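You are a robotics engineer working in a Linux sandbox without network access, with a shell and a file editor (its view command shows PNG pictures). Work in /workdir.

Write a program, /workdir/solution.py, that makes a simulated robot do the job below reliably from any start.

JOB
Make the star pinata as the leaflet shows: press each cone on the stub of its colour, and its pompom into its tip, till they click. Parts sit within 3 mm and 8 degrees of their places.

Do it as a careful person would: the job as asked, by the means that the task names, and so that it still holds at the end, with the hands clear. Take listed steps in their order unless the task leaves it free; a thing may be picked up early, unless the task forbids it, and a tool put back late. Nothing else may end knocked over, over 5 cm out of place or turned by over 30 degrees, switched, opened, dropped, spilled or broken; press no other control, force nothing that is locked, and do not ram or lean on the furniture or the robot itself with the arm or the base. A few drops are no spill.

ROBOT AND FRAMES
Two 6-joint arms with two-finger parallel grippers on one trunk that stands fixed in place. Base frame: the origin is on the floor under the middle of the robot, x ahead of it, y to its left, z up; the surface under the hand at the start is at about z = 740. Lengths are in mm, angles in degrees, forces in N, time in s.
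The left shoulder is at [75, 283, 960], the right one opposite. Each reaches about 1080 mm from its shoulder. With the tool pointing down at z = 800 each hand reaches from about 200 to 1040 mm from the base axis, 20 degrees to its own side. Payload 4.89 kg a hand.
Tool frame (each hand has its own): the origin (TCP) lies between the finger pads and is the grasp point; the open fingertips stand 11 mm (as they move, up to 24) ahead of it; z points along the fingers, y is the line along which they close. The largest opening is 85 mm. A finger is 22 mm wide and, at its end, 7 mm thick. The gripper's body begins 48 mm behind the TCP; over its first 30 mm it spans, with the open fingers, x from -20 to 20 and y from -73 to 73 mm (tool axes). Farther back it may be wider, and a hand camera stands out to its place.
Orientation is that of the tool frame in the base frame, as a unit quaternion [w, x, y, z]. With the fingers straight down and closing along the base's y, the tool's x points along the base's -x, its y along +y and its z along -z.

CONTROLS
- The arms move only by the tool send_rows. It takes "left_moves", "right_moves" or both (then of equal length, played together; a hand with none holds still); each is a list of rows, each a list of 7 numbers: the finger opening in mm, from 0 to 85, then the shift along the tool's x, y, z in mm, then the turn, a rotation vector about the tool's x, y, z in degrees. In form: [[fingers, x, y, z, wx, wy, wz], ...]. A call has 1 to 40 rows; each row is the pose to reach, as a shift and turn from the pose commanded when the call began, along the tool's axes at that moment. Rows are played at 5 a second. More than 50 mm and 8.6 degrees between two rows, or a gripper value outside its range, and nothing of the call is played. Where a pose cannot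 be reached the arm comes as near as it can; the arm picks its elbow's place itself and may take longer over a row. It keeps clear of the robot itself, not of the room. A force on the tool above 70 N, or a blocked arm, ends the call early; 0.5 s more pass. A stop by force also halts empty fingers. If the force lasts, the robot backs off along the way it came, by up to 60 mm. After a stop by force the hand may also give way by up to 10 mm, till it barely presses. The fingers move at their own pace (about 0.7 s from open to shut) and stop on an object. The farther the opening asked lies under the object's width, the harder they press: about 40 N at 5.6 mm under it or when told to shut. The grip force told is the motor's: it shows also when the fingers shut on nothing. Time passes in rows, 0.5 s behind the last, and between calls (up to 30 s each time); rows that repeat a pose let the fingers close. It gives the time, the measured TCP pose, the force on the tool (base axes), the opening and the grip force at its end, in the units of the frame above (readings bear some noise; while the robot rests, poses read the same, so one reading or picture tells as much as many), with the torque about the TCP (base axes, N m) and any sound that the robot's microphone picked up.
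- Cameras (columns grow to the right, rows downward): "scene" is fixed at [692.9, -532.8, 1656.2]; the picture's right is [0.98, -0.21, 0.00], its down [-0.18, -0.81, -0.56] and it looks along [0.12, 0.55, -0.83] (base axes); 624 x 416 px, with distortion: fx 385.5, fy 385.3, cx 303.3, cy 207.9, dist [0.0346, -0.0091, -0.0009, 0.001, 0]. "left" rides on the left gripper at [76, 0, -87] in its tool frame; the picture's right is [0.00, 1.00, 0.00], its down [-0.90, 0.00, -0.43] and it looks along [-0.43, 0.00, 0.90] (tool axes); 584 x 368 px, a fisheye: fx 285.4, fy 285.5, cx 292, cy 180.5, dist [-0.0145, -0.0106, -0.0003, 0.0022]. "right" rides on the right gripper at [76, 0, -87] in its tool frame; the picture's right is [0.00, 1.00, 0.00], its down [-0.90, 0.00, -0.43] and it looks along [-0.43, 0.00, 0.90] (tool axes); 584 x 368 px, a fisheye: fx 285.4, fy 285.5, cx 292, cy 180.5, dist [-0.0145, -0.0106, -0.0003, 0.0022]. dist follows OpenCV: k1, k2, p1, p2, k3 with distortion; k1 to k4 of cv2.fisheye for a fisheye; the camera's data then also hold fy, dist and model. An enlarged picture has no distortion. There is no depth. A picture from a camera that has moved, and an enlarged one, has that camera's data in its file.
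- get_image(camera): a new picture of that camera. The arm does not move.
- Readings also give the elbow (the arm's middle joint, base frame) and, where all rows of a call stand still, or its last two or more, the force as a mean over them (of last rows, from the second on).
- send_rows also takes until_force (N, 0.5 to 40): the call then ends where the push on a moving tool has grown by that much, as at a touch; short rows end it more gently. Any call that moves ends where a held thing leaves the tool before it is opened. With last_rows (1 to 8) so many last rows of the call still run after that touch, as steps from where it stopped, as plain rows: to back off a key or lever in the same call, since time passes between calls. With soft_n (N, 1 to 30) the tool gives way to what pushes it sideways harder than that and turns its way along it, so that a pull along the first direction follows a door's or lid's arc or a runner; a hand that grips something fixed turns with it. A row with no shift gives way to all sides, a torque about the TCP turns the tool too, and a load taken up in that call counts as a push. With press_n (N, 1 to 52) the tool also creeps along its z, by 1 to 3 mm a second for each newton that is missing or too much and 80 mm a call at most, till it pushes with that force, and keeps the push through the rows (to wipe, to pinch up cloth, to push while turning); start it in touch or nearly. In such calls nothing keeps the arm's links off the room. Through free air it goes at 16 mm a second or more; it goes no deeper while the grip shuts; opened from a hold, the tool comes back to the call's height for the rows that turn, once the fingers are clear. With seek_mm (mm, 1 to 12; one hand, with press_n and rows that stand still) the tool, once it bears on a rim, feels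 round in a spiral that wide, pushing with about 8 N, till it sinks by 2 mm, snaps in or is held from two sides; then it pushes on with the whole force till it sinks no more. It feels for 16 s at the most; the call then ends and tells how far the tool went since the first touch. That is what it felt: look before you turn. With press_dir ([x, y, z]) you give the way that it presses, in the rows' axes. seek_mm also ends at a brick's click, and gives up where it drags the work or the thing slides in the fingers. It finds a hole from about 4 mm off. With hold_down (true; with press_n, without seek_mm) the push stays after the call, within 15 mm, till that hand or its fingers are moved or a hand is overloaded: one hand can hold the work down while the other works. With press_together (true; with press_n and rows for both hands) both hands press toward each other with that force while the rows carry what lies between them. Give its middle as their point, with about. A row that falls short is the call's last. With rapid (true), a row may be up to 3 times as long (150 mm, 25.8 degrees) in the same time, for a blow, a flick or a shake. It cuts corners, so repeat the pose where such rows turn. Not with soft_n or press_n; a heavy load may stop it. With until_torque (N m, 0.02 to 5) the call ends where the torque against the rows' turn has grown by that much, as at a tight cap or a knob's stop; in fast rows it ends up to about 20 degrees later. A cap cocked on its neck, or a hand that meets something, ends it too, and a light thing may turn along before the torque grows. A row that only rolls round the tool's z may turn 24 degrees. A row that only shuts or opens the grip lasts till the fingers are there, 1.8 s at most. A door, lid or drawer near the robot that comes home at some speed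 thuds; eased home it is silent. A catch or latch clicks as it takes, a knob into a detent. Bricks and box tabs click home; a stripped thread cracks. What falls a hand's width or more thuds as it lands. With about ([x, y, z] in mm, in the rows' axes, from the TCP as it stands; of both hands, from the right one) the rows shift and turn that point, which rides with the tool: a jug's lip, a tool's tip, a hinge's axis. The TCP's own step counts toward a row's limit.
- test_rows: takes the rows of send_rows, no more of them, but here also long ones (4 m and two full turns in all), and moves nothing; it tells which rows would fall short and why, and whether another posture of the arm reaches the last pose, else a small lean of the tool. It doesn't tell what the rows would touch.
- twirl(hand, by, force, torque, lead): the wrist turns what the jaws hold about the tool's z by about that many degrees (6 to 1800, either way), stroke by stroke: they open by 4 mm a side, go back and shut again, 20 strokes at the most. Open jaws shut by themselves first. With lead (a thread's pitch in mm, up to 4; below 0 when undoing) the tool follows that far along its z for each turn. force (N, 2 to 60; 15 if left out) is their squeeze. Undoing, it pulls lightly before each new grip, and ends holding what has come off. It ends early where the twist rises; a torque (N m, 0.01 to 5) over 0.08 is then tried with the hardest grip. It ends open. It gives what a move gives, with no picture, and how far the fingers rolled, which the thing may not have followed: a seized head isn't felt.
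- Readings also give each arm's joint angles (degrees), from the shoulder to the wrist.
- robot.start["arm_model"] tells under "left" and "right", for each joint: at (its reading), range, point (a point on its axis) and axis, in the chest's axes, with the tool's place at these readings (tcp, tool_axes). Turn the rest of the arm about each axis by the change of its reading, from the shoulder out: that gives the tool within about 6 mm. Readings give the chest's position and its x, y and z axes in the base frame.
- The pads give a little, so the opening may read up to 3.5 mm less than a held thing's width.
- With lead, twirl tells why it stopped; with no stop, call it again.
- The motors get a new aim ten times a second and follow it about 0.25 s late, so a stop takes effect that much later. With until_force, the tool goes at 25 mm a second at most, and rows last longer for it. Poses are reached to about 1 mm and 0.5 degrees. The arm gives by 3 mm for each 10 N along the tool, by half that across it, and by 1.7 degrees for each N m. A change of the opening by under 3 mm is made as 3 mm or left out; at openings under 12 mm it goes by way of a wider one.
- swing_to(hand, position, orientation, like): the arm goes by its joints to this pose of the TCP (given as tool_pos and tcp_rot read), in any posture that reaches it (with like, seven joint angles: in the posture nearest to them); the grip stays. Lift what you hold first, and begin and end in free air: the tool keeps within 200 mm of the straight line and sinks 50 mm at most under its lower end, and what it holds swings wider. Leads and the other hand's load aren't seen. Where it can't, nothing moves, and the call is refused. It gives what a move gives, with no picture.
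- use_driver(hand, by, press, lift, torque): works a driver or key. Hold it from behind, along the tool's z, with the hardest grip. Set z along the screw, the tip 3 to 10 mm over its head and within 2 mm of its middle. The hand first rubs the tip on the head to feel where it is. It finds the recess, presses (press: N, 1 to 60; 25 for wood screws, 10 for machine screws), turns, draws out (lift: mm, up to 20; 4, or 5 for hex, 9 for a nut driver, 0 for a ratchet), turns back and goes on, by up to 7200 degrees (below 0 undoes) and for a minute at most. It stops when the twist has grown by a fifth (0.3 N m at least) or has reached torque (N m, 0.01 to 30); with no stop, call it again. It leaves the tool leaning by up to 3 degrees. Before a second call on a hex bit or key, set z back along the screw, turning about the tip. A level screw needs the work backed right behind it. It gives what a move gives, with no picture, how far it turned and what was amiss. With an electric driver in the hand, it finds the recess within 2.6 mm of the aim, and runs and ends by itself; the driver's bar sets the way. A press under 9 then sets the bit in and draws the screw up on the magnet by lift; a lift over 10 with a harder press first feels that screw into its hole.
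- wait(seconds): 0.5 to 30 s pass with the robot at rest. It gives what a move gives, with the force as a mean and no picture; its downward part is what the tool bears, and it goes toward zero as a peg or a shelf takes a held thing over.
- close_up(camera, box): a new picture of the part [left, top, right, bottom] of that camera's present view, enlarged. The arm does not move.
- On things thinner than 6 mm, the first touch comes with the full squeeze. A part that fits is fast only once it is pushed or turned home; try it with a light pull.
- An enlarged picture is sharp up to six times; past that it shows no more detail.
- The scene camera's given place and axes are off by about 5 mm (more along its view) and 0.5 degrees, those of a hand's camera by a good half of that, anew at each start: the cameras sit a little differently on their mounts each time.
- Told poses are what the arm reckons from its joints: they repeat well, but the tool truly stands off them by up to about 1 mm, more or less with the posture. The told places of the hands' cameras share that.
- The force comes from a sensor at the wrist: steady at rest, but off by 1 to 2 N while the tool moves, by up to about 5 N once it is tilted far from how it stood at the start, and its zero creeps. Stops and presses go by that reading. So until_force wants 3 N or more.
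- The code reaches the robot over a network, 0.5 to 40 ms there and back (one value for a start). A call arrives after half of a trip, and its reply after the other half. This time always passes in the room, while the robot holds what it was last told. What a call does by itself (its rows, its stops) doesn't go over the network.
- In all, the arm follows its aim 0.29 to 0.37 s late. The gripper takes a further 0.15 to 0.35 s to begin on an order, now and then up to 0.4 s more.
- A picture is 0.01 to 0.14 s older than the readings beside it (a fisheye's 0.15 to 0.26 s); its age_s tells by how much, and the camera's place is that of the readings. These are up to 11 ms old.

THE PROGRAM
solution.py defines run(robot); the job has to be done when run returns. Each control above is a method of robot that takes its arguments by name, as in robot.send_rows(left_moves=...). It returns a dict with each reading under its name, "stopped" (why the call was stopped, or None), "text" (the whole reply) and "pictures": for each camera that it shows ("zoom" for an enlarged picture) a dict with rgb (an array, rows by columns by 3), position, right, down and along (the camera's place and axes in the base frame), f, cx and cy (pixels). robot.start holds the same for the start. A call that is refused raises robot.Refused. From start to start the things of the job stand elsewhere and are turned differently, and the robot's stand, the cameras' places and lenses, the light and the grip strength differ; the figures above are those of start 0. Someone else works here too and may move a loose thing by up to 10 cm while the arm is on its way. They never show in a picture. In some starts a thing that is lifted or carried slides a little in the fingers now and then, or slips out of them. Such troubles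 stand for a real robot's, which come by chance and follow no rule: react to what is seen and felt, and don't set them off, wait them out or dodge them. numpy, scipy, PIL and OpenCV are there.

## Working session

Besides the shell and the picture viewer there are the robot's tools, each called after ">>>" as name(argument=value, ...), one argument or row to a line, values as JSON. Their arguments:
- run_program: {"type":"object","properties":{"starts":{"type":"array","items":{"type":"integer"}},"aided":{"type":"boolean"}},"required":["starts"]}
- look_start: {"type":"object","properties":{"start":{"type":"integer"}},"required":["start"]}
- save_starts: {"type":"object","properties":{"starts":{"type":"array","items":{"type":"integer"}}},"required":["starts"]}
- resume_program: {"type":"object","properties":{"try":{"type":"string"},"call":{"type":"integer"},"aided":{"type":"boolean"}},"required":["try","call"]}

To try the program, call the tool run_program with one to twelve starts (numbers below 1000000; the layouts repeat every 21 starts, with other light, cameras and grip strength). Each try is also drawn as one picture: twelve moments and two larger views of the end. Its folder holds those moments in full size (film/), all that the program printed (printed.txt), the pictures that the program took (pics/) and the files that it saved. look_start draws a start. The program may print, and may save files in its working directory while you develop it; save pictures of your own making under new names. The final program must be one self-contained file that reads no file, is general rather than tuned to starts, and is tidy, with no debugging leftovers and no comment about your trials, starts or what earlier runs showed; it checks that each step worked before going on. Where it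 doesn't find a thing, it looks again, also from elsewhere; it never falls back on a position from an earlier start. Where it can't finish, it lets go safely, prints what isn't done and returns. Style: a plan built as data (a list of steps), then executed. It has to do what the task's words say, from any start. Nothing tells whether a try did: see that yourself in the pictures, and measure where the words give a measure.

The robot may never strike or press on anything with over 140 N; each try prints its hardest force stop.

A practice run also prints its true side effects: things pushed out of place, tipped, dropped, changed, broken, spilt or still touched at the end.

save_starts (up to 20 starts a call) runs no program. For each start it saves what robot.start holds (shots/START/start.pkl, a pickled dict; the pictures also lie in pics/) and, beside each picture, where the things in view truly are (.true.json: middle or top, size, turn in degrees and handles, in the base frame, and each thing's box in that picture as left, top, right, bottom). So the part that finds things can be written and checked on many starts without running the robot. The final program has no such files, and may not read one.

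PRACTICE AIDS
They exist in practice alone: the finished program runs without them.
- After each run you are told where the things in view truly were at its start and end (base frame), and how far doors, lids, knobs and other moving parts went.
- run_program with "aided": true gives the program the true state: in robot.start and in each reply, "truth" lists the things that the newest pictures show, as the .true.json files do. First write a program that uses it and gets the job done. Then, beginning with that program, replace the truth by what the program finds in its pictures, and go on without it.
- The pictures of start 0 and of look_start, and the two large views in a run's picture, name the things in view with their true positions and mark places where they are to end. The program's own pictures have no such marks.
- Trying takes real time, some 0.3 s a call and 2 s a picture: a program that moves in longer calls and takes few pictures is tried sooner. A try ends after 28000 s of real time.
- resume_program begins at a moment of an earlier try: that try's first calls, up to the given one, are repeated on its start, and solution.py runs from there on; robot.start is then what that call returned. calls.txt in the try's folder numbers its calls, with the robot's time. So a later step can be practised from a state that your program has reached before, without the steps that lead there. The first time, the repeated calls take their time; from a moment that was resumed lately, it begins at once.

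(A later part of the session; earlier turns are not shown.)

```bash
cd /workdir; cat src/30_view.py src/40_find.py | head -c 29000
```

```text
# ------------------------------------------------------------------ pictures

def camera_pose(picture):
    axes = np.array([picture["right"], picture["down"], picture["along"]], float).T
    return Pose(np.array(picture["position"], float), Rotation.from_matrix(axes).as_matrix())


class View:
    """An enlarged picture with its camera and a colour label for each pixel."""

    def __init__(self, picture, side, mount_error):
        self.side, self.told = side, camera_pose(picture)
        self.f, self.centre = float(picture["f"]), np.array([picture["cx"], picture["cy"]], float)
        self.correct(mount_error)
        self.rgb = np.asarray(picture["rgb"], np.float32) / 255
        self.hidden = np.zeros(self.rgb.shape[:2], np.uint8)
        hue, saturation, value = cv2.split(cv2.cvtColor(cv2.GaussianBlur(self.rgb, (0, 0), 0.8), cv2.COLOR_RGB2HSV))
        masks = {colour: (np.abs(wrap(hue - h)) < width) & (saturation > least) & (value > 0.1)
                 for colour, (h, width, least) in COLOURS.items()}
        masks["wood"] = (np.abs(hue - 27) < 16) & (saturation > 0.2) & (value > 0.15) & ~masks["orange"] & ~masks["yellow"]
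        masks["white"] = (saturation < 0.2) & (value > 0.8 * np.median(value))
        self.mask = {name: mask.astype(np.uint8) for name, mask in masks.items()}

    def correct(self, error):
        self.camera = self.told.times(Pose(np.array(error[:3], float), spin(error[3:])))

    def project(self, points):
        v = (points - self.camera.p) @ self.camera.R
        return v[..., :2] / np.maximum(v[..., 2:], 5.0) * self.f + self.centre

    def rays(self, pixels):
        pixels = np.asarray(pixels, float)
        v = np.concatenate([(pixels - self.centre) / self.f, np.ones(pixels.shape[:-1] + (1,))], -1)
        return v @ self.camera.R.T / np.linalg.norm(v, axis=-1, keepdims=True)

    def on_level(self, pixels, z):
        rays = self.rays(pixels)
        return self.camera.p + rays * (z - self.camera.p[2]) / np.minimum(rays[..., 2:], -1e-3)

    def scale(self, point):
        """Pixels to the mm at a point."""
        return self.f / max((point - self.camera.p) @ self.camera.z, 5.0)

    def sample(self, image, pixels, outside=0.0):
        grid = np.asarray(pixels, np.float32)
        flat = grid.reshape(-1, grid.shape[-2], 2)
        blocks = [cv2.remap(image, flat[i:i + 30000], None, cv2.INTER_LINEAR, borderValue=[outside] * 3)
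                  for i in range(0, len(flat), 30000)]
        return np.concatenate(blocks).reshape(grid.shape[:-1] + image.shape[2:])

    def sees(self, points):
        pixels = np.atleast_2d(self.project(points))
        return self.sample(self.hidden, pixels, 1) == 0

    def paint(self, points, canvas=None):
        """The filled outline of a convex body."""
        canvas = np.zeros_like(self.hidden) if canvas is None else canvas
        pixels = np.clip(self.project(points), -20000, 20000).astype(np.float32)
        cv2.fillConvexPoly(canvas, np.round(cv2.convexHull(pixels) * 4).astype(np.int32), 1, shift=2)
        return canvas

    def without(self, bodies):
        """The same view with these convex bodies marked as hiding what lies behind them."""
        view = copy.copy(self)
        view.hidden = self.hidden.copy()
        for points in bodies:
            if ((points - self.camera.p) @ self.camera.z).min() > 10:
                self.paint(points, view.hidden)
        return view

    def hide(self, pose, boxes, target):
        """Marks what the boxes of a hand cover, as far as they are nearer than the target."""
        reach = np.inf if target is None else norm(target - self.camera.p) + 6
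        for lo, hi, _ in boxes:
            corners = pose.apply(list(itertools.product(*zip(np.subtract(lo, 1), np.add(hi, 1)))))
            ahead = (corners - self.camera.p) @ self.camera.z
            if ahead.min() > 10 and norm(corners.mean(0) - self.camera.p) < reach:
                self.paint(corners, self.hidden)

    def edges(self, pieces, index, reach):
        """Finds the picture's edges across the outline of one convex piece.

        Gives for each edge two of the piece's points with the share between them, the
        outline's normal, and the edge's pixel. A piece without a colour takes any edge.
        """
        points, colour = pieces[index]
        pixels = self.project(points)
        hull = cv2.convexHull(pixels.astype(np.float32), returnPoints=False)[:, 0]
        if len(hull) < 3 or np.ptp(pixels, axis=0).max() > 4000:
            return None
        follow = np.roll(hull, -1)
        run = pixels[follow] - pixels[hull]
        length = np.maximum(np.linalg.norm(run, axis=1), 1e-6)
        start = np.r_[0, np.cumsum(length)]
        along = np.arange(0, start[-1], np.clip(start[-1] / 150, 2.5, 8.0))
        k = np.searchsorted(start, along, "right") - 1
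        share = (along - start[k]) / length[k]
        spot = pixels[hull[k]] + run[k] * share[:, None]
        normal = np.c_[run[k, 1], -run[k, 0]] / length[k, None]
        normal *= np.sign(((spot - pixels.mean(0)) * normal).sum(1))[:, None]

        cover = self.hidden.copy()
        for other, (body, tint) in enumerate(pieces):
            if other != index and tint is not None and (tint == colour or colour is None):
                self.paint(body, cover)
        free = self.sample(cover, spot + 1.5 * normal, 1) == 0
        reach = max(2.0, round(reach * self.scale(points.mean(0))))
        offset = np.arange(-reach - 4, reach + 4.1, 0.5)
        line = spot[:, None] + normal[:, None] * offset[None, :, None]
        profile = self.sample(self.rgb, line)
        slope = np.linalg.norm(profile[:, 4:] - profile[:, :-4], axis=2) ** 2
        slope = np.pad(slope, ((0, 0), (2, 2)))
        if colour is None:
            score = np.sqrt(slope) / (profile.mean((1, 2))[:, None] + 0.05) / 0.12
            nearness = 1 - 0.5 * (offset / reach) ** 2
        else:
            inside = self.sample(self.mask[colour].astype(np.float32), line, 0.5)
            inside[self.sample(self.hidden, line) > 0] = 0.5
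            score = cv2.filter2D(inside, -1, np.r_[np.ones(7), 0, -np.ones(7)][None] / 7)
            nearness = 1 - 0.15 * np.abs(offset) / reach
        best = np.argmax((score * nearness)[:, 8:-8], 1) + 8
        good = free & (score[np.arange(len(best)), best] > 0.75)
        window = best[:, None] + np.arange(-5, 6)
        weight = np.take_along_axis(slope, window, 1)
        weight = np.maximum(weight - 0.3 * weight.max(1, keepdims=True), 0) + 1e-12
        edge = spot + normal * ((weight * offset[window]).sum(1) / weight.sum(1))[:, None]
        if not good.any():
            return None
        return hull[k][good], follow[k][good], share[good], normal[good], edge[good]


Fit = namedtuple("Fit", "x gaps")


def fit_outlines(views, bodies, place, spread, reaches, start=None):
    """Moves bodies till their outlines lie on the pictures' edges.

    bodies are lists of pieces; place(x) gives their poses (and may correct the cameras).
    x is held near zero with the given spread; the reaches (mm) narrow the search in turn.
    The result's gaps tell, for each body, how far the edges lie from its outline.
    """
    spread = np.asarray(spread, float)
    x = np.zeros(len(spread)) if start is None else np.array(start, float)
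    for reach in reaches:
        poses, found = place(x), []
        pieces = [(pose.apply(points), colour) for pose, body in zip(poses, bodies) for points, colour in body]
        for b, body in enumerate(bodies):
            for view in views:
                rows = []
                for i, (points, _) in enumerate(body, sum(map(len, bodies[:b]))):
                    hit = view.edges(pieces, i, reach)
                    if hit:
                        first, second, share, normal, edge = hit
                        rows.append(np.c_[points[first] + (points[second] - points[first]) * share[:, None],
                                          normal, edge])
                if rows:
                    rows = np.vstack(rows)
                    found.append((b, view, rows, view.scale(poses[b].apply(rows[:, :3].mean(0)))))

        def gaps(x):
            poses = place(x)
            return [((view.project(poses[b].apply(rows[:, :3])) - rows[:, 5:]) * rows[:, 3:5]).sum(1) / scale
                    for b, view, rows, scale in found]

        def residuals(x):
            tolerance = max(0.25, reach / 4)
            gap = np.concatenate(gaps(x) + [np.zeros(0)]) / tolerance
            return np.r_[0.5 * np.sign(gap) * np.sqrt(np.log1p(gap ** 2)), x / spread]

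        x = least_squares(residuals, x, x_scale=spread, diff_step=None, max_nfev=8).x
    final = gaps(x)
    return Fit(x, [np.concatenate([g for g, item in zip(final, found) if item[0] == b] + [np.zeros(0)])
                   for b in range(len(bodies))])


def support(gaps, within=0.8):
    """How many edges agree with an outline."""
    return int((np.abs(gaps) < within).sum())


def nudged(pose, x):
    """The pose shifted by x[:3] and leant by x[3:5] about its own x and y."""
    return Pose(pose.p + x[:3], pose.R @ spin([x[3], x[4], 0]))


def slid(pot, x):
    """The pot shifted on the table by x[:2] and turned by x[2]."""
    return Pose(pot.p + [x[0], x[1], 0], spin([0, 0, x[2]]) @ pot.R)


def likeness(views, points, colour):
    """How well the colour fills a convex body's outline and ends there: 0 to 1, or None if unseen."""
    scores = []
    for view in views:
        if ((points - view.camera.p) @ view.camera.z).min() < 30:
            continue
        hull = cv2.convexHull(view.project(points).astype(np.float32))[:, 0]
        rim = math.ceil(5 * view.scale(points[0]))
        low = np.maximum(np.floor(hull.min(0)).astype(int) - rim, 0)
        high = np.minimum(np.ceil(hull.max(0)).astype(int) + rim + 1, view.hidden.shape[::-1])
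        if (high <= low).any():
            continue
        window = np.s_[low[1]:high[1], low[0]:high[0]]
        corners = np.round((hull - low) * 4).astype(np.int32)
        shape = cv2.fillConvexPoly(np.zeros_like(view.hidden[window]), corners, 1, shift=2)
        around = cv2.polylines(shape.copy(), [corners], True, 1, 2 * rim, shift=2) > shape
        shown = view.hidden[window] == 0
        inside, tinted = shown & (shape > 0), shown & (view.mask[colour][window] > 0)
        if inside.sum() > 0.45 * cv2.contourArea(hull):
            scores.append((inside & tinted).sum() / (inside.sum() + (around & tinted).sum()))
    return float(np.mean(scores)) if scores else None


# ------------------------------------------------------------------ finding things

WORK_AREA = ((520.0, -760.0), (1120.0, 760.0))  # what the arms can reach of the table's level


def blobs(view, colour, level, least, most):
    """Middles, on the given level, of the colour's patches that measure least to most mm2."""
    _, _, stats, middles = cv2.connectedComponentsWithStats(view.mask[colour] * (view.hidden == 0).astype(np.uint8))
    for area, pixel in zip(stats[1:, cv2.CC_STAT_AREA], middles[1:]):
        point = view.on_level(pixel, level)
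        inside = (point[:2] > WORK_AREA[0]).all() and (point[:2] < WORK_AREA[1]).all()
        if inside and least < area / view.scale(point) ** 2 < most:
            yield pixel


def find_pot(views, fitted, height):
    """The pot's pose, from the colours of its stubs or cones; None if it isn't in the views."""
    out = {colour: 100.0 if ("cone", colour) in fitted else 66.0 for colour in COLOURS}
    yaws = np.radians(np.arange(0, 360, 5.0))
    offsets = np.array(list(itertools.product(np.arange(-24, 25, 4.0), repeat=2)))
    best, best_score = None, 0.5
    for view in views:
        for pixel in blobs(view, TOP, height + out[TOP], 600, 9000):
            middles = np.c_[view.on_level(pixel, height + out[TOP])[:2] + offsets, np.full(len(offsets), height)]
            score, count = 0.0, 1.0
            for colour in COLOURS:
                for x, y, z in stub_pose(colour, out[colour]).apply(revolve([(0, 9.0)], 4)):
                    turned = np.c_[x * np.cos(yaws) - y * np.sin(yaws), x * np.sin(yaws) + y * np.cos(yaws), z + 0 * yaws]
                    for other in views:
                        pixels = other.project(middles[:, None] + turned)
                        shown = other.sample(other.hidden, pixels, 1) == 0
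                        score, count = score + shown * other.sample(other.mask[colour], pixels), count + shown
            score = score / np.maximum(count, 20)
            if score.max() > best_score:
                i, j = np.unravel_index(np.argmax(score), score.shape)
                best, best_score = pot_pose(*middles[i, :2], math.degrees(yaws[j]), height), score.max()
    if best is None:
        return None
    return slid(best, fit_outlines(views, [pot_pieces(fitted)], lambda x: [slid(best, x)], [8, 8, 8], (9, 5, 2.5, 1.2)).x)


def pot_likeness(view, pot, fitted):
    """How well a view shows the pot's nearer stubs or cones at this pose: 0 to 1."""
    scores = []
    for colour in COLOURS:
        stub = pot.times(stub_pose(colour))
        if stub.z @ unit(view.camera.p - pot.p) > 0.1:
            profile = FLANGE + ([(SEAT["cone"] + s, r) for s, r in CONE] if ("cone", colour) in fitted else PLUG)
            scores.append(likeness([view], stub.apply(revolve(profile, 20)), colour))
    scores = sorted(score for score in scores if score is not None)
    return float(np.mean(scores[len(scores) // 2:])) if scores else 0.0


def fit_cameras(views, pot):
    """The pot's pose and each hand camera's mounting error, from views of the bare pot."""
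    def errors(x):
        return {"left": x[4:10], "right": x[10:16]}

    def place(x):
        for view in views:
            view.correct(errors(x)[view.side])
        return [slid(pot, x).shifted(x[3] * UP)]

    x = fit_outlines(views, [pot_pieces([])], place, [10, 10, 10, 1] + [4, 4, 4, 0.4, 0.4, 0.4] * 2, (8, 4, 2, 1, 1)).x
    return place(x)[0], errors(x)


def guesses(view, kind, colour):
    """Poses that a part may have if it makes one of the view's patches of its colour."""
    if kind == "pompom":
        for pixel in blobs(view, colour, TABLE + BALL, 200, 1500):
            for lift in (0.0, BOARDS[kind][1]):
                yield Pose(view.on_level(pixel, TABLE + BALL + lift), np.eye(3))
        return
    for pixel in blobs(view, colour, TABLE + 25, 500, 6000):
        yield Pose(view.on_level(pixel, TABLE + 45) - 38 * UP, np.eye(3))
        for azimuth in range(0, 360, 15):
            yield Pose(view.on_level(pixel, TABLE + 21), frame(heading(azimuth, -7))).backed(48)


def refit(views, kind, colour, pose, reaches, spread=(6.0, 10.0)):
    """The pose near the given one at which a cone or a pompom's ball fits the pictures best."""
    points = OUTLINE["cone"] if kind == "cone" else OUTLINE["ball"]
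    shift, lean = spread
    rise = shift if len(views) > 1 else min(shift, 3.0 if kind == "cone" else 1.0)
    fit = fit_outlines(views, [[(points, colour)]], lambda x: [nudged(pose, x)],
                       [shift, shift, rise] + [lean if kind == "cone" else 1e-3] * 2, reaches)
    return nudged(pose, fit.x)


def find_part(views, kind, colour, prior=None):
    """The pose of a loose part and how like it the pictures are there (a pompom's axis stays open)."""
    points = OUTLINE["cone"] if kind == "cone" else OUTLINE["ball"]

    def rated(poses):
        scores = [likeness(views, pose.apply(points), colour) or 0.0 for pose in poses]
        return [(scores[i], poses[i]) for i in np.argsort(scores)[::-1] if scores[i] > 0.2]

    poses = [pose for view in views for pose in guesses(view, kind, colour)]
    tries = [pose for _, pose in rated(poses)[:3]] + [pose for _, pose in rated([prior] if prior else [])]
    fits = rated([refit(views, kind, colour, pose, (9, 5, 2.5, 1.5)) for pose in tries])
    return fits[0] if fits else (0.0, None)


def fringe_lines(view, centre, colour):
    """Normals, line directions and weights of the slits and tiers seen on a pompom's ball."""
    scale = view.scale(centre)
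    grey = cv2.GaussianBlur(np.log(view.rgb.max(2) + 0.03), (0, 0), max(0.6, 0.1 * scale))
    gx, gy = cv2.Scharr(grey, -1, 1, 0), cv2.Scharr(grey, -1, 0, 1)
    tensor = cv2.GaussianBlur(np.dstack([gx * gx - gy * gy, 2 * gx * gy, gx * gx + gy * gy]), (0, 0), max(0.8, 0.3 * scale))
    normals = DIRECTIONS[DIRECTIONS @ unit(view.camera.p - centre) > 0.42]
    points = centre + normals * (BALL + FRINGE) / 2
    shown = view.sees(points) & (view.sample(cv2.erode(view.mask[colour], np.ones((5, 5))), view.project(points)) > 0)
    if shown.sum() < 30:
        return np.zeros((0, 7))
    normals, pixels = normals[shown], view.project(points[shown])
    a, b, power = view.sample(tensor, pixels).T + 1e-9
    turn = 0.5 * np.arctan2(b, a)
    lines = np.cross(np.cross(view.rays(pixels), view.rays(pixels + np.c_[-np.sin(turn), np.cos(turn)])), normals)
    weight = (a * a + b * b) / power ** 2 * np.minimum(np.sqrt(power / np.median(power)), 2)
    return np.c_[normals, lines / np.linalg.norm(lines, axis=1, keepdims=True), weight]


def fringe_score(axes, lines):
    """How well the fringe runs along the meridians and parallels about each axis (at most 1)."""
    u, v = axes @ lines[:, 3:6].T, axes @ np.cross(lines[:, :3], lines[:, 3:6]).T
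    return (2 * ((u * u - v * v) / (u * u + v * v + 1e-3)) ** 2 - 1) @ lines[:, 6] / (lines[:, 6].sum() + 1e-9)


def peg_score(view, centre, colour, axes):
    """Evidence in one view for a peg that points against each of the axes."""
    spine = centre - axes[:, None] * np.linspace(BALL_FLAT + 1.5, PEG_END - 2.5, 9)[None, :, None]
    sight = spine - view.camera.p
    sight /= np.linalg.norm(sight, axis=2, keepdims=True)
    across = np.cross(sight, axes[:, None])
    breadth = np.linalg.norm(across, axis=2)
    across /= breadth[..., None] + 1e-9
    depth = ((spine - centre) * sight).sum(2)
    clear = np.linalg.norm(spine - centre - depth[..., None] * sight, axis=2) > FRINGE + 0.5
    shown = (clear | (depth < 0)) & (view.sample(view.hidden, view.project(spine), 1) == 0)
    grey = np.log(view.rgb + 0.04)
    steps = []
    for side in (across, -across):
        inner, middle, outer, beyond = (view.sample(grey, view.project(spine + side * (PEG_RADIUS + out)))
                                        for out in (-1.6, -0.55, 0.55, 1.6))
        steps.append(np.linalg.norm(middle - outer, axis=2)
                     - 0.35 * np.linalg.norm(outer - beyond, axis=2) - 0.1 * np.linalg.norm(inner - middle, axis=2))
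    first, second = np.clip(np.array(steps) / 0.2, 0, 1)
    tinted = view.sample(view.mask[colour], view.project(spine))
    evidence = np.where(clear, (0.3 * (first + second) + np.minimum(first, second) - 0.5) * breadth, 0.5) - 1.2 * tinted
    return (evidence * shown).mean(1)


def find_axis(views, centre, colour, plausible):
    """A pompom's axis from its fringe and its peg; plausible(axes) rates axes beforehand."""
    lines = np.vstack([fringe_lines(view, centre, colour) for view in views])
    coarse = DIRECTIONS[::2]
    rating = fringe_score(coarse, lines[::2]) + plausible(coarse)
    grid = np.array(list(itertools.product(np.arange(-14, 14.1, 1.4), repeat=2)))
    options = []
    for _ in range(3):
        seed = coarse[np.argmax(rating)]
        rating[coarse @ seed > 0.93] = -np.inf
        axes = np.c_[np.tan(np.radians(grid)), np.ones(len(grid))] @ frame(seed).T
        axes /= np.linalg.norm(axes, axis=1, keepdims=True)
        score = fringe_score(axes, lines) + plausible(axes) + sum(peg_score(view, centre, colour, axes) for view in views)
        options.append((score.max(), axes[np.argmax(score)]))
    return max(options, key=lambda option: option[0])[1]


def resting_axes(centre):
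    """Rates a resting pompom's axes: the peg can't reach into the table; mostly it lies on it or stands."""
    def plausible(axes):
        tip = centre[2] - PEG_END * axes[:, 2]
        return 0.15 * (np.abs(tip - TABLE - 2) < 3) - 2.0 * (tip < TABLE - 3) - 0.3 * (tip > centre[2] + 14)
    return plausible


def resting_pompom(views, colour, centre):
    """The pose of a loose pompom whose ball has been found."""
    pose = Pose(centre, frame(find_axis(views, centre, colour, resting_axes(centre))))
    spread = [2, 2, 2 if len(views) > 1 else 0.7, 4, 4]
    pose = nudged(pose, fit_outlines(views, [part_pieces(("pompom", colour))], lambda x: [nudged(pose, x)], spread, (2, 1.5, 1)).x)
    return Pose(pose.p, np.eye(3)) if angle(pose.z, UP) < 12 else pose


def after_slip(views, part, pose, tool):
    """A held part's rough pose: it may have slid or turned between the fingers."""
    kind, colour = part
    if kind == "pompom":
        centre = refit(views, kind, colour, pose, (8, 4, 2)).p
        axis = find_axis(views, centre, colour, lambda axes: 0.5 * (axes @ pose.z - 1) - 2.0 * (axes @ pose.z < 0.3))
        return Pose(centre, spin(swing(pose.z, axis)) @ pose.R)
    pads, options = tool.p + 12 * tool.z, []
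    for turn, x, z in itertools.product(range(-32, 33, 8), (-7, 0, 7), (-7, 0, 7)):
        R = spin(tool.R[:, 1] * turn)
        slipped = Pose(pads + R @ (pose.p - pads) + tool.R @ [x, 0, z], R @ pose.R)
        score = likeness(views, slipped.apply(OUTLINE[kind][::2]), colour) or 0.0
        options.append((score - abs(turn) / 600 - math.hypot(x, z) / 300, slipped))
    return max(options, key=lambda option: option[0])[1]


def fit_joint(views, part, pose, pot, fitted):
    """The poses of a part and of the pot that is to take it, from one picture by each hand."""
    eye = views[1].camera

    def place(x):
        views[1].camera = eye.shifted(x[11:])  # the two arms don't quite agree on where things are
        return [nudged(pose, x), Pose(pot.p + x[5:8], spin(x[8:11]) @ pot.R)]

    spread = [4, 4, 4, 6, 6] + [4, 4, 1, 1, 1, 3] + [0.7] * 3
    reaches = (7, 4, 2, 1.2) if part[0] == "cone" else (4, 2, 1.5, 1)
    return place(fit_outlines(views, [part_pieces(part), pot_pieces(fitted)], place, spread, reaches).x)


def top_view(view, low, high, level, step):
    """The pixels of a level grid (rows along x, columns along y) and which of them are in sight."""
    x, y = np.meshgrid(np.arange(low[0], high[0], step), np.arange(low[1], high[1], step), indexing="ij")
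    pixels = view.project(np.dstack([x, y, np.full_like(x, level)]))
    return pixels, view.sample(view.hidden, pixels, 1) == 0


def board_corners(kind, pose, layers=(0.0,)):
    """Corners of a board, whose pose lies in the middle of its top."""
    side, thickness = BOARDS[kind]
    return pose.apply([(x * side / 2, y * side / 2, -depth * thickness) for x in (-1, 1) for y in (-1, 1) for depth in layers])


def find_board(views, kind, near):
    """A board's pose about a place: it is a little yellower than the table and has sharp edges."""
    (side, thickness), step = BOARDS[kind], 2.0
    low, level = near[:2] - 290, TABLE + thickness
    tint, sharp, count = 0.0, 0.0, 1e-3
    for view in views:
        pixels, shown = top_view(view, low, low + 580, level, step)
        wood = shown & (view.sample(cv2.erode(view.mask["wood"], np.ones((3, 3))), pixels) > 0)
        if wood.sum() < 2000:
            continue
        red, green, blue = cv2.split(cv2.GaussianBlur(view.sample(view.rgb, pixels), (0, 0), 0.7))
        yellow = (green - blue) / np.maximum(red - blue, 0.02)
        grey = np.log(green + 0.03)
        detail = grey - cv2.GaussianBlur(grey, (0, 0), 1.5)
        slopes = np.dstack([cv2.Sobel(detail, -1, 0, 1), cv2.Sobel(detail, -1, 1, 0)])
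        tint = tint + wood * np.clip((yellow - np.median(yellow[wood])) / 0.1, -0.6, 1.2)
        sharp = sharp + wood[..., None] * slopes / 0.12
        count = count + wood
    if np.ndim(count) == 0:
        return None
    tint, sharp = tint / count, sharp / count[..., None]
    x, y = np.meshgrid(*[np.arange(-90, 91) * step] * 2, indexing="ij")
    best, best_score = None, 0.15
    for yaw in np.arange(0, 90, 1.5):
        ahead, left = heading(yaw)[:2], heading(yaw + 90)[:2]
        u, v = np.abs(x * ahead[0] + y * ahead[1]), np.abs(x * left[0] + y * left[1])
        out = np.maximum(u, v) - side / 2
        band = np.clip(-out / step, -1, 1) * (np.abs(out) < 20)
        score = cv2.filter2D(tint, -1, band / (band > 0).sum(), borderType=cv2.BORDER_CONSTANT)
        for normal, part in ((ahead, u >= v), (left, u < v)):
            line = np.clip(1 - np.abs(out) / step, 0, 1) * part
            score += cv2.filter2D(np.minimum(np.abs(sharp @ normal), 1), -1, 0.35 * line / line.sum(),
                                  borderType=cv2.BORDER_CONSTANT)
        if score.max() > best_score:
            middle = low + step * np.array(np.unravel_index(np.argmax(score), score.shape))
            best, best_score = Pose(np.r_[middle, level], spin([0, 0, yaw])), score.max()
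    return best


def largest_patch(views, name, low, high, closing):
    """The convex outline (x, y) of the largest patch of a colour on the table's level."""
    step, found = 4.0, False
    for view in views:
        pixels, shown = top_view(view, low, high, TABLE, step)
        patch = (shown & (view.sample(view.mask[name], pixels) > 0)).astype(np.uint8)
        found = found | (cv2.morphologyEx(patch, cv2.MORPH_OPEN, np.ones((closing, closing))) > 0)
    count, labels, stats, _ = cv2.connectedComponentsWithStats(found.astype(np.uint8))
    if count < 2 or stats[1:, cv2.CC_STAT_AREA].max() < 400:
        return None
    cells = np.argwhere(labels == 1 + np.argmax(stats[1:, cv2.CC_STAT_AREA]))
    return cv2.convexHull((cells * step + low).astype(np.float32))


def find_table(views):
    return largest_patch(views, "wood", np.array([400.0, -1000.0]), (1200.0, 1000.0), 6)


def find_leaflet(views):
    """The leaning leaflet as a box (pose, half sizes), from its lower edge on the table."""
    outline = largest_patch(views, "white", np.array([850.0, -600.0]), (1300.0, 700.0), 3)
    if outline is None:
        return None
    corners = cv2.approxPolyDP(outline, 10, True)[:, 0].astype(float)
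    sides = [(a, b) for a, b in zip(corners, np.roll(corners, -1, 0))
             if abs((b - a)[1]) > abs((b - a)[0]) and min(a[0], b[0]) < corners[:, 0].min() + 30]
    if not sides:
        return None
    first, second = sorted(max(sides, key=lambda side: norm(side[1] - side[0])), key=lambda corner: corner[0])
    width, height, lean = LEAFLET
    along = np.r_[unit(second - first), 0.0]
    upward = heading(azimuth_of(along) - math.copysign(90, along[1]), 90 - lean)
    middle = np.r_[first, TABLE] + along * width / 2 + upward * height / 2
    return Pose(middle, frame(upward, along)), np.array([width / 2 + 15, 12.0, height / 2 + 10])
```

```bash
cd /workdir; cat work/dev_tail.py; cat work/sub.py; ls runs
```

```text
# ================================================================== development wrapper (not part of the program)
import base64, pickle, time, traceback, zlib
np.set_printoptions(precision=1, suppress=True, linewidth=200)
DEV = dict(n=0, depth=0, replies=[], truth={}, maker=None)
RESUME = None
STEPS = None


def plain(x):
    if isinstance(x, Pose): return ("__pose", x.p, x.R)
    if isinstance(x, dict): return {k: plain(v) for k, v in x.items()}
    if isinstance(x, (list, tuple)): return type(x)(plain(v) for v in x) if type(x) in (list, tuple) else [plain(v) for v in x]
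    return x


def unplain(x):
    if isinstance(x, tuple) and len(x) == 3 and isinstance(x[0], str) and x[0] == "__pose": return Pose(x[1], x[2])
    if isinstance(x, dict): return {k: unplain(v) for k, v in x.items()}
    if type(x) in (list, tuple): return type(x)(unplain(v) for v in x)
    return x


def snapshot(m):
    return plain(dict(world=dict(vars(m.world)), holder=m.holder and m.holder.side, clicks=m.rig.clicks,
                      maker={k: v for k, v in vars(m).items() if k not in ("rig", "world", "hands", "overview", "holder")},
                      state={k: v for k, v in m.rig.state.items() if k not in ("pictures", "truth", "text")},
                      hands={h.side: dict({k: v for k, v in vars(h).items() if k not in ("rig", "arm", "lens")},
                                          lens=dict(h.lens, rgb=h.lens["rgb"].shape)) for h in m.hands}))


def restore(robot, snap):
    snap = unplain(snap)
    for side, h in snap["hands"].items():
        h["lens"]["rgb"] = np.zeros(h["lens"]["rgb"], np.uint8)

    class Proxy:
        start = dict(snap["state"], pictures={s: h["lens"] for s, h in snap["hands"].items()})
        def __getattr__(self, name): return getattr(robot, name)
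    m = Maker(Proxy())
    vars(m.world).update(snap["world"]); vars(m).update(snap["maker"]); m.rig.clicks = snap["clicks"]
    for side, h in snap["hands"].items(): vars(m.rig.hands[side]).update(h)
    m.holder = snap["holder"] and m.rig.hands[snap["holder"]]
    return m


def log(*a): print("  " * DEV["depth"] + " ".join(str(x) for x in a))


def brief(x):
    if isinstance(x, Grasp): return f"Grasp(cost {x.cost:.1f} {brief(x.tool)} open {x.opening:.0f} direct {x.direct})"
    if isinstance(x, Pose): return f"<{x.p} z az {azimuth_of(x.z):.1f} tilt {angle(x.z, UP):.1f} x az {azimuth_of(x.R[:, 0]):.1f}>"
    if isinstance(x, Hand): return x.side
    if isinstance(x, View): return f"view{getattr(x, 'n', '')}"
    if isinstance(x, (list, tuple)): return "(" + ", ".join(brief(v) for v in x[:4]) + (", ..." if len(x) > 4 else "") + ")"
    if isinstance(x, (float, np.floating)): return f"{x:.2f}"
    return str(x)


_call = Rig.call
def call(self, name, **a):
    r = _call(self, name, **a)
    DEV["n"] += 1
    DEV["replies"].append((DEV["n"], name, a, {k: ({c: {q: w for q, w in p.items() if q != "rgb"} for c, p in v.items()} if k == "pictures" else v) for k, v in r.items()}))
    for t in r.get("truth", []): DEV["truth"][t["name"]] = (DEV["n"], t)
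    if name == "send_rows":
        side = "left" if "left_moves" in a else "right"; rows = a[side + "_moves"]
        opts = {k: v for k, v in a.items() if not k.endswith("_moves") and k != "press_dir"}
        notes = [l for l in r["text"].splitlines() if not l.startswith(("clock", "left_", "right_", "chest", "left joints", "right joints"))]
        log(f"#{DEV['n']} t{r['clock']:.0f} {side[0].upper()} {len(rows)} rows {opts or ''} -> {np.array(r[side + '_tool_pos'])} F{np.array(r[side + '_force'])} gap {r[side + '_finger_gap']}", *[n[:150] for n in notes])
    else:
        log(f"#{DEV['n']} {name} {a.get('camera', '')}")
    return r
Rig.call = call

_init = View.__init__
def init(self, *a):
    _init(self, *a); self.n = DEV["n"]
View.__init__ = init


def truth_of(name):
    n, t = DEV["truth"].get(name, (None, None))
    return "" if t is None else f"[truth #{n} {np.array(t['centre'])} tilt {t['tilt']} yaw {t['yaw']}]"


def traced(f, after=None, quiet=False):
    def g(*a, **k):
        if not quiet: log(f.__name__, *[brief(x) for x in a if not isinstance(x, Maker)]); DEV["depth"] += 1
        t = time.process_time()
        try: r = f(*a, **k)
        finally: DEV["depth"] -= not quiet
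        if after: log("=", f.__name__, after(r, *a), f"({time.process_time() - t:.1f}s)")
        return r
    g.__name__ = f.__name__
    return g


def pot_line(r, m, *a):
    return f"{m.world.pot.p} yaw {wrap(azimuth_of(m.world.pot.R[:, 0]) - 120):.1f} " + truth_of("papered pinata pot")


def part_line(part, pose):
    return f"{part[1]} {part[0]} mid {pose.p + pose.z * (45.9 if part[0] == 'cone' else -7)} az {azimuth_of(pose.z):.0f} tilt {angle(pose.z, UP):.0f} " + truth_of(f"{part[1]} {part[0]}")


for _n in ("survey", "station", "present", "fetch", "take", "put_down", "free", "set_on", "press", "check", "hold", "recover", "inspect"):
    setattr(Maker, _n, traced(getattr(Maker, _n)))
Maker.calibrate = traced(Maker.calibrate, lambda r, m: f"{m.world.height:.1f} " + " ".join(str(h.mount_error * [1, 1, 1, 10, 10, 10]) for h in m.hands))
Maker.notice = traced(Maker.notice, lambda r, m: "no pot" if not r else pot_line(r, m) + "".join("\n        " + part_line(*i) for i in m.world.loose.items())
                      + "".join(f"\n        {k} board {brief(b)} " + truth_of(k + " board") for k, b in m.world.boards.items())
                      + f"\n        leaflet {m.world.leaflet and brief(m.world.leaflet[0])}", True)
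Maker.locate_pot = traced(Maker.locate_pot, pot_line, True)
Maker.locate = traced(Maker.locate, lambda r, m, part, views: f"{len(r)}/{len(views)} views " + part_line(part, m.world.loose[part])
                      + " like " + brief([likeness([v], m.world.loose[part].apply(OUTLINE["cone" if part[0] == "cone" else "ball"]), part[1]) for v in views]), True)
Maker.measure = traced(Maker.measure, lambda r, m, part, pose, hand: "unseen" if r is None else
                       f"in seat frame {m.world.seat(part).inverse().apply(r.p)} lean {angle(r.z, m.world.seat(part).z):.1f}"
                       + (f" peg {m.world.seat(part).inverse().apply(r.p - PEG_END * r.z)}" if part[0] == "pompom" else "")
                       + f" moved {r.p - pose.p} {angle(r.z, pose.z):.1f} | " + part_line(part, r) + " | pot " + pot_line(r, m), True)
pot_likeness = traced(pot_likeness, lambda r, *a: brief(r), True)
choose_grasp = traced(choose_grasp, lambda r, w, part, pose, *a: brief(r) + ("" if r is None else " load " + brief(load_pose(r.tool, pose))), True)
_route = find_route
def find_route(*a):
    t = time.process_time(); r = _route(*a); t = time.process_time() - t
    if r is None or t > 1: log("= find_route", r and len(r), f"({t:.1f}s)")
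    return r

_carry_out = carry_out
def carry_out(maker, step):
    index = PLAN.index(step)
    print(f"==== step {index} {step} after call {DEV['n']}")
    if not DEV.get("offline"):
        pickle.dump(dict(snapshot(maker), n=DEV["n"], index=index), open(f"state_{index:02d}.pkl", "wb"))
    return _carry_out(maker, step)


_run = run
def run(robot):
    global Maker
    first = 0
    if RESUME:
        snap = pickle.loads(zlib.decompress(base64.b64decode(RESUME)))
        maker, first, DEV["n"] = restore(robot, snap), snap["index"], snap["n"]
    else:
        maker = Maker(robot)
        for t in robot.start.get("truth", []): DEV["truth"][t["name"]] = (0, t)
    DEV["maker"] = maker
    try:
        steps = PLAN[first:] if STEPS is None else [PLAN[i] for i in STEPS]
        left = list(itertools.dropwhile(lambda step: carry_out(maker, step), steps))
        if not DEV.get("offline"):
            index = PLAN.index(steps[-1]) + 1
            pickle.dump(dict(snapshot(maker), n=DEV["n"], index=index), open(f"state_{index:02d}.pkl", "wb"))
        if STEPS is None: maker.clear_hands()
        print("LEFT", left)
    except Exception:
        print(traceback.format_exc())
    finally:
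        if not DEV.get("offline"): pickle.dump(DEV["replies"], open("replies.pkl", "wb"))
def sub(path, old, new):
    path='/workdir/src/'+{'h':'10_head','s':'20_space','v':'30_view','f':'40_find','p':'50_plan','w':'60_work'}[path]+'.py'
    s=open(path).read(); assert s.count(old)==1,(path,old,s.count(old)); open(path,'w').write(s.replace(old,new))
002_start1
003_start0
004_start4
005_start4
006_start4
007_start4
008_start4
009_start4
010_start4
011_start0
012_start0
013_start0
014_start0
015_start0
016_start0
```

View /workdir/start0/pics/000_scene.png

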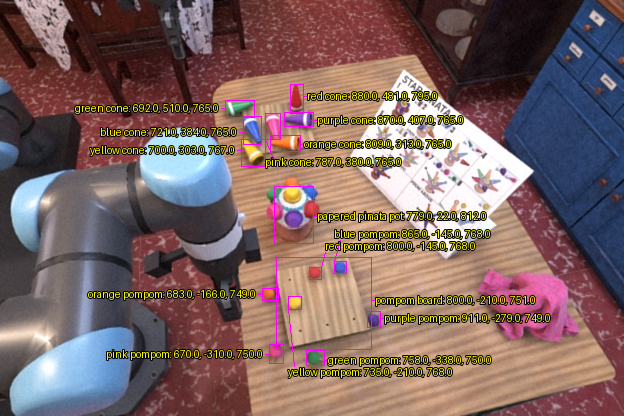

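```bash
cd /workdir; cat solution.py; for r in 014 015 016; do echo "=== $r"; cat runs/${r}_start0/printed.txt | cut -c1-220; done
```

```text
def run(robot):
    def show(tag,r):
        h=[l for l in r['text'].splitlines() if 'heard' in l]
        print(tag,r['clock'],r['left_finger_gap'],r['left_gripper_force'],h); return h
    r=robot.send_rows(left_moves=[[g,0,0,0,0,0,0] for g in (55,52,48.5,45.2)]); show(45,r)
    for g in (41,40.5,40,39.5,39,38.5,38,37.5,37,36.5,36):
        r=robot.send_rows(left_moves=[[g+6.4,0,0,0,0,0,0]]); show(' o',r)
        r=robot.send_rows(left_moves=[[g+3.2,0,0,0,0,0,0]]); show(' h',r)
        r=robot.send_rows(left_moves=[[g,0,0,0,0,0,0]])
        if show(g,r): break
=== 014
45 85.3 45.3 0.1 [] | 45.3 0.2 []
44 89.3 44.4 0.1 [] | 44.4 0.0 []
43.5 93.4 43.2 0.5 [] | 43.2 0.5 []
43 97.6 43.2 0.4 [] | 43.2 0.0 []
42.5 101.7 42.9 1.9 [] | 42.9 1.5 []
42 105.9 42.9 2.3 [] | 42.9 2.7 []
41.5 110.0 42.9 3.7 [] | 42.9 3.7 []
41 115.1 42.0 3.2 [] | 42.0 3.1 []
40.5 120.3 49.5 0.0 ['heard: crack'] | 40.8 0.0 []
40 124.3 40.5 1.7 [] | 40.5 1.7 []
39.5 128.6 40.5 3.0 [] | 40.5 3.1 []
39 132.8 40.5 3.1 [] | 40.5 3.4 []
38.5 137.8 39.9 5.9 [] | 39.9 5.8 []
38 142.0 39.9 7.1 [] | 39.9 7.3 []
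37 146.5 39.6 15.5 [] | 39.6 15.4 []
36 150.9 39.6 18.3 [] | 39.6 18.3 []
32.0
=== 015
45 84.4 45.3 0.0 [0.7, -1.4, -2.5] [827.6, 297.9, 785.3] []
42 86.0 42.9 2.2 [0.0, -1.6, -2.2] [827.6, 297.9, 785.4] []
   87.5 42.9 1.0 [0.3, -1.6, -1.9] [827.5, 297.9, 785.4] []
39 89.3 42.0 16.3 [0.3, -1.7, -2.1] [827.5, 297.9, 785.5] []
   90.8 42.0 16.5 [0.3, -1.5, -2.2] [827.5, 297.9, 785.5] []
36 92.5 39.6 17.2 [0.4, -1.0, -2.3] [827.4, 297.8, 785.6] ['heard: crack']
   94.0 39.6 17.6 [0.2, -1.1, -2.2] [827.4, 297.8, 785.6] []
33 96.0 38.1 23.7 [0.6, -1.4, -2.4] [827.3, 297.8, 785.7] []
   97.5 38.1 23.3 [0.4, -1.6, -1.9] [827.3, 297.8, 785.7] []
20 99.1 36.3 33.7 [0.1, -1.6, -1.8] [827.3, 297.8, 785.8] []
   100.6 36.3 34.4 [0.5, -1.6, -1.9] [827.3, 297.8, 785.8] []
0 101.5 36.3 33.8 [0.1, -1.3, -1.9] [827.3, 297.8, 785.8] []
   103.0 36.3 34.0 [-0.1, -1.4, -2.1] [827.3, 297.8, 785.8] []
=== 016
45 84.4 45.3 0.0 []
 o 86.0 48.0 0.1 []
 h 87.5 44.1 0.2 []
41 89.0 42.3 7.9 []
 o 90.3 46.8 0.1 []
 h 91.9 44.1 0.0 []
40.5 93.4 42.3 9.3 []
 o 94.5 46.8 0.1 []
 h 96.0 44.1 0.1 []
40 97.6 42.3 10.8 []
 o 98.6 45.6 0.1 []
 h 100.2 42.9 0.3 []
39.5 101.4 42.0 14.4 []
 o 103.2 45.6 0.1 []
 h 104.7 42.9 1.0 []
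39 106.0 42.0 17.9 []
 o 107.5 45.3 0.1 []
 h 109.1 42.9 1.6 []
38.5 111.0 42.0 17.8 []
 o 112.6 44.4 0.2 []
 h 114.4 51.3 0.0 []
38 115.2 39.9 10.6 []
 o 116.5 43.5 0.0 []
 h 118.1 40.5 0.0 []
37.5 119.8 39.9 14.6 []
 o 121.1 43.2 0.1 []
 h 122.6 40.5 0.9 []
37 124.5 39.6 15.5 []
 o 126.1 43.2 0.1 []
 h 127.6 40.5 0.7 []
36.5 129.6 39.6 18.4 []
 o 131.1 42.0 0.0 []
 h 132.7 40.5 3.9 []
36 134.4 39.6 19.7 []
```

```bash
cd /workdir; cut -c1-260 runs/013_start0/printed.txt | tail -70; ls runs/013_start0; cat runs/013_start0/calls.txt | tail -20 | cut -c1-200
```

```text
  #24 close_up right
  #25 t48 R 13 rows  -> [710.8  16.6 992.9] F[0.6 0.4 0. ] gap 80.4
  #26 close_up right
  = pot_likeness 0.97 (0.0s)
  = pot_likeness 0.97 (0.0s)
  = pot_likeness 0.98 (0.0s)
  = pot_likeness 0.97 (0.0s)
  = pot_likeness 0.96 (0.0s)
  = pot_likeness 0.97 (0.0s)
  = pot_likeness 0.95 (0.0s)
  = pot_likeness 0.97 (0.0s)
  = notice [778.   22.3 831.1] yaw -38.4 [truth #26 [779.  22. 812.] tilt 0 yaw -39.0]
        orange cone mid [806.5 312.9 766.9] az 157 tilt 101 [truth #26 [809. 313. 765.] tilt 101 yaw -113.0]
        blue cone mid [719.7 385.3 764.7] az -78 tilt 95 [truth #26 [721. 384. 765.] tilt 101 yaw 13.0]
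        red cone mid [878.2 481.5 793.9] az -95 tilt 0 [truth #26 [880. 481. 795.] tilt 0 yaw -92.0]
        purple cone mid [868.5 407.8 765.3] az 156 tilt 100 [truth #26 [870. 407. 765.] tilt 101 yaw -115.0]
        pink cone mid [786.5 382.6 763. ] az -89 tilt 97 [truth #26 [787. 380. 765.] tilt 101 yaw 2.0]
        green cone mid [689.8 511.1 765.8] az 7 tilt 86 [truth #26 [692. 510. 765.] tilt 86 yaw 97.0]
        yellow cone mid [698.2 303.5 767.9] az 112 tilt 84 [truth #26 [700. 303. 767.] tilt 83 yaw -158.0]
        orange pompom mid [ 675.3 -166.5  746.8] az -93 tilt 0 [truth #26 [ 683. -166.  749.] tilt 66 yaw 69.0]
        blue pompom mid [ 863.3 -144.9  769.5] az -136 tilt 0 [truth #26 [ 865. -145.  768.] tilt 0 yaw -90.0]
        red pompom mid [ 798.7 -145.2  769.8] az -5 tilt 0 [truth #26 [ 800. -145.  768.] tilt 0 yaw -90.0]
        purple pompom mid [ 909.5 -284.3  744.9] az 159 tilt 0 [truth #26 [ 911. -279.  749.] tilt 66 yaw 60.0]
        pink pompom mid [ 672.9 -304.8  745. ] az -18 tilt 0 [truth #26 [ 670. -310.  750.] tilt 66 yaw -125.0]
        green pompom mid [ 751.1 -336.5  745.1] az -21 tilt 0 [truth #26 [ 758. -338.  750.] tilt 66 yaw -19.0]
        yellow pompom mid [ 734.6 -209.9  770.5] az 15 tilt 0 [truth #26 [ 735. -210.  768.] tilt 0 yaw -90.0]
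        cone board <[800.  406.7 749. ] z az 0.0 tilt 0.0 x az 87.0> [truth #9 [802. 407. 744.] tilt 0 yaw -92.0]
        pompom board <[ 798.8 -209.1  762. ] z az 0.0 tilt 0.0 x az 0.0> [truth #26 [ 800. -210.  751.] tilt 0 yaw -90.0]
        leaflet <[1147.4   47.3  868.6] z az 21.3 tilt 30.0 x az -68.7> (4.3s)
= calibrate 831.1 [-0.2  1.5 -4.1  1.6  1.3  1.9] [-1.7 -0.7 -3.4 -0.7 -2.1 -2.2] (6.0s)
==== step 2 ('station', 'cone') after call 26
station cone
  hold right 95.06
    #27 t56 R 12 rows  -> [778.6  22.1 954.1] F[ 0.  -0.1  0.3] gap 54.3
    #28 close_up right
    = pot_likeness 0.95 (0.0s)
    = locate_pot [778.6  22.4 831.1] yaw -38.3 [truth #28 [779.  22. 812.] tilt 0 yaw -39.0] (0.1s)
    #29 t59 R 10 rows {'until_force': 7} -> [778.9  22.9 914.5] F[0.5 0.3 0.4] gap 54.3
    #30 t61 R 2 rows  -> [778.8  23.  914.8] F[-0.4  0.4  0.4] gap 36.0
  #31 t62 R 4 rows  -> [751.1  20.4 914.7] F[3.1 1.5 1.7] gap 36.0
  #32 close_up right
  = pot_likeness 0.94 (0.0s)
  = locate_pot [750.9  19.8 831.1] yaw -38.3 [truth #32 [751.  19. 812.] tilt 0 yaw -39.0] (0.1s)
==== step 3 ('fit', 'cone', 'orange') after call 32
present (cone, orange) left
  hold right 94.62
  #33 t65 R 9 rows  -> [749.4  20.1 914.6] F[0.6 0.9 0.8] gap 35.7
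  #34 close_up right
  = pot_likeness 0.93 (0.0s)
  = locate_pot [750.   19.4 831.1] yaw -8.6 [truth #34 [750.  19. 812.] tilt 0 yaw -9.0] (0.1s)
  #35 t66 R 2 rows  -> [749.4  20.1 914.7] F[0.8 0.7 0.5] gap 54.0
  #36 t67 R 2 rows  -> [750.   19.8 953.7] F[0.8 0.  0. ] gap 54.0
  #37 t71 R 13 rows  -> [643.6  26.9 986.3] F[ 1.3  0.  -0.5] gap 80.1
fetch (cone, orange) left
  #38 t74 L 13 rows  -> [811.  312.9 915. ] F[-0.1  0.1  0.4] gap 80.4
  #39 close_up left
  = locate 1/1 views orange cone mid [808.4 312.9 766.7] az 157 tilt 98 [truth #39 [809. 313. 765.] tilt 101 yaw -113.0] like (0.77) (0.3s)
  = choose_grasp Grasp(cost 1.4 <[828.9 298.3 785. ] z az 18.6 tilt 150.2 x az 151.6> open 58 direct True) load <[-14.6   0.   19.6] z az 0.0 tilt 104.0 x az -180.0> (0.9s)
  #40 t78 L 10 rows  -> [807.2 291.2 824.7] F[ 1.  -1.1 -2.4] gap 58.5
  #41 close_up left
  = locate 2/2 views orange cone mid [808.7 312.5 765.6] az 156 tilt 102 [truth #41 [809. 313. 765.] tilt 101 yaw -113.0] like (0.77, 0.74) (0.6s)
  = choose_grasp Grasp(cost 1.4 <[828.  298.3 785.6] z az 14.0 tilt 147.2 x az 151.0> open 58 direct True) load <[-14.6   0.   19.6] z az -0.0 tilt 104.0 x az 180.0> (0.3s)
  #42 t80 L 1 rows  -> [805.  292.8 823.3] F[ 0.4 -0.8 -2.5] gap 58.5
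  take (cone, orange) left Grasp(cost 1.4 <[828.  298.3 785.6] z az 14.0 tilt 147.2 x az 151.0> open 58 direct True)
    #43 t82 L 10 rows {'until_force': 5} -> [827.9 297.5 785.4] F[ 0.5 -1.2 -2.4] gap 58.5
    #44 t85 L 2 rows  -> [827.7 297.7 785.8] F[ 0.3 -1.3 -2.1] gap 36.9 heard: crack
    #45 t87 L 2 rows  -> [827.7 297.7 785.8] F[ 0.3 -1.2 -2.6] gap 58.8
    #46 t88 L 6 rows  -> [805.  293.4 822.8] F[ 0.4 -1.5 -3. ] gap 58.8
fit cone orange: the fingers did not get round the orange cone
LEFT [('fit', 'cone', 'orange'), ('fit', 'cone', 'blue')]
calls.txt
film
film.png
pics
printed.txt
replies.pkl
solution.py
state_00.pkl
state_01.pkl
state_02.pkl
state_03.pkl
state_05.pkl
27 56.5 s send_rows
28 56.5 s close_up
29 59.2 s send_rows
30 60.7 s send_rows
31 62.2 s send_rows
32 62.2 s close_up
33 64.8 s send_rows
34 64.8 s close_up
35 66.4 s send_rows
36 67.4 s send_rows
37 70.7 s send_rows
38 74.1 s send_rows
39 74.1 s close_up
40 78.0 s send_rows
41 78.0 s close_up
42 79.9 s send_rows
43 82.5 s send_rows
44 85.1 s send_rows
45 86.6 s send_rows
46 88.4 s send_rows
```

```bash
cd /workdir; cat > solution.py <<'EOF'
def run(robot):
    def show(tag,r,pic=True):
        h=[l for l in r['text'].splitlines() if 'heard' in l]
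        t=''
        if pic:
            z=robot.close_up(camera='left',box=[192,150,392,350])
            t=[(x['centre'],x['tilt'],x['yaw'],x.get('size')) for x in z.get('truth',[]) if x['name']=='orange cone']
        print(tag,r['clock'],r['left_finger_gap'],r['left_gripper_force'],r['left_force'],h,t); return h
    r=robot.send_rows(left_moves=[[g,0,0,0,0,0,0] for g in (55,52,48.5,45.2)]); show(45,r)
    for g in (41,40.5,40,39.5,39,38.5,38,37.5):
        r=robot.send_rows(left_moves=[[g+6.4,0,0,0,0,0,0]]); show(' o',r,g<39)
        r=robot.send_rows(left_moves=[[g+3.2,0,0,0,0,0,0]]); show(' h',r,g<39)
        r=robot.send_rows(left_moves=[[g,0,0,0,0,0,0]])
        if show(g,r): break
    r=robot.send_rows(left_moves=[[58,0,0,0,0,0,0]]); show(58,r)
    for g in (50,46,43,40):
        r=robot.send_rows(left_moves=[[g,0,0,0,0,0,0]]); show(g,r)
EOF
```

```text
(no output)
```

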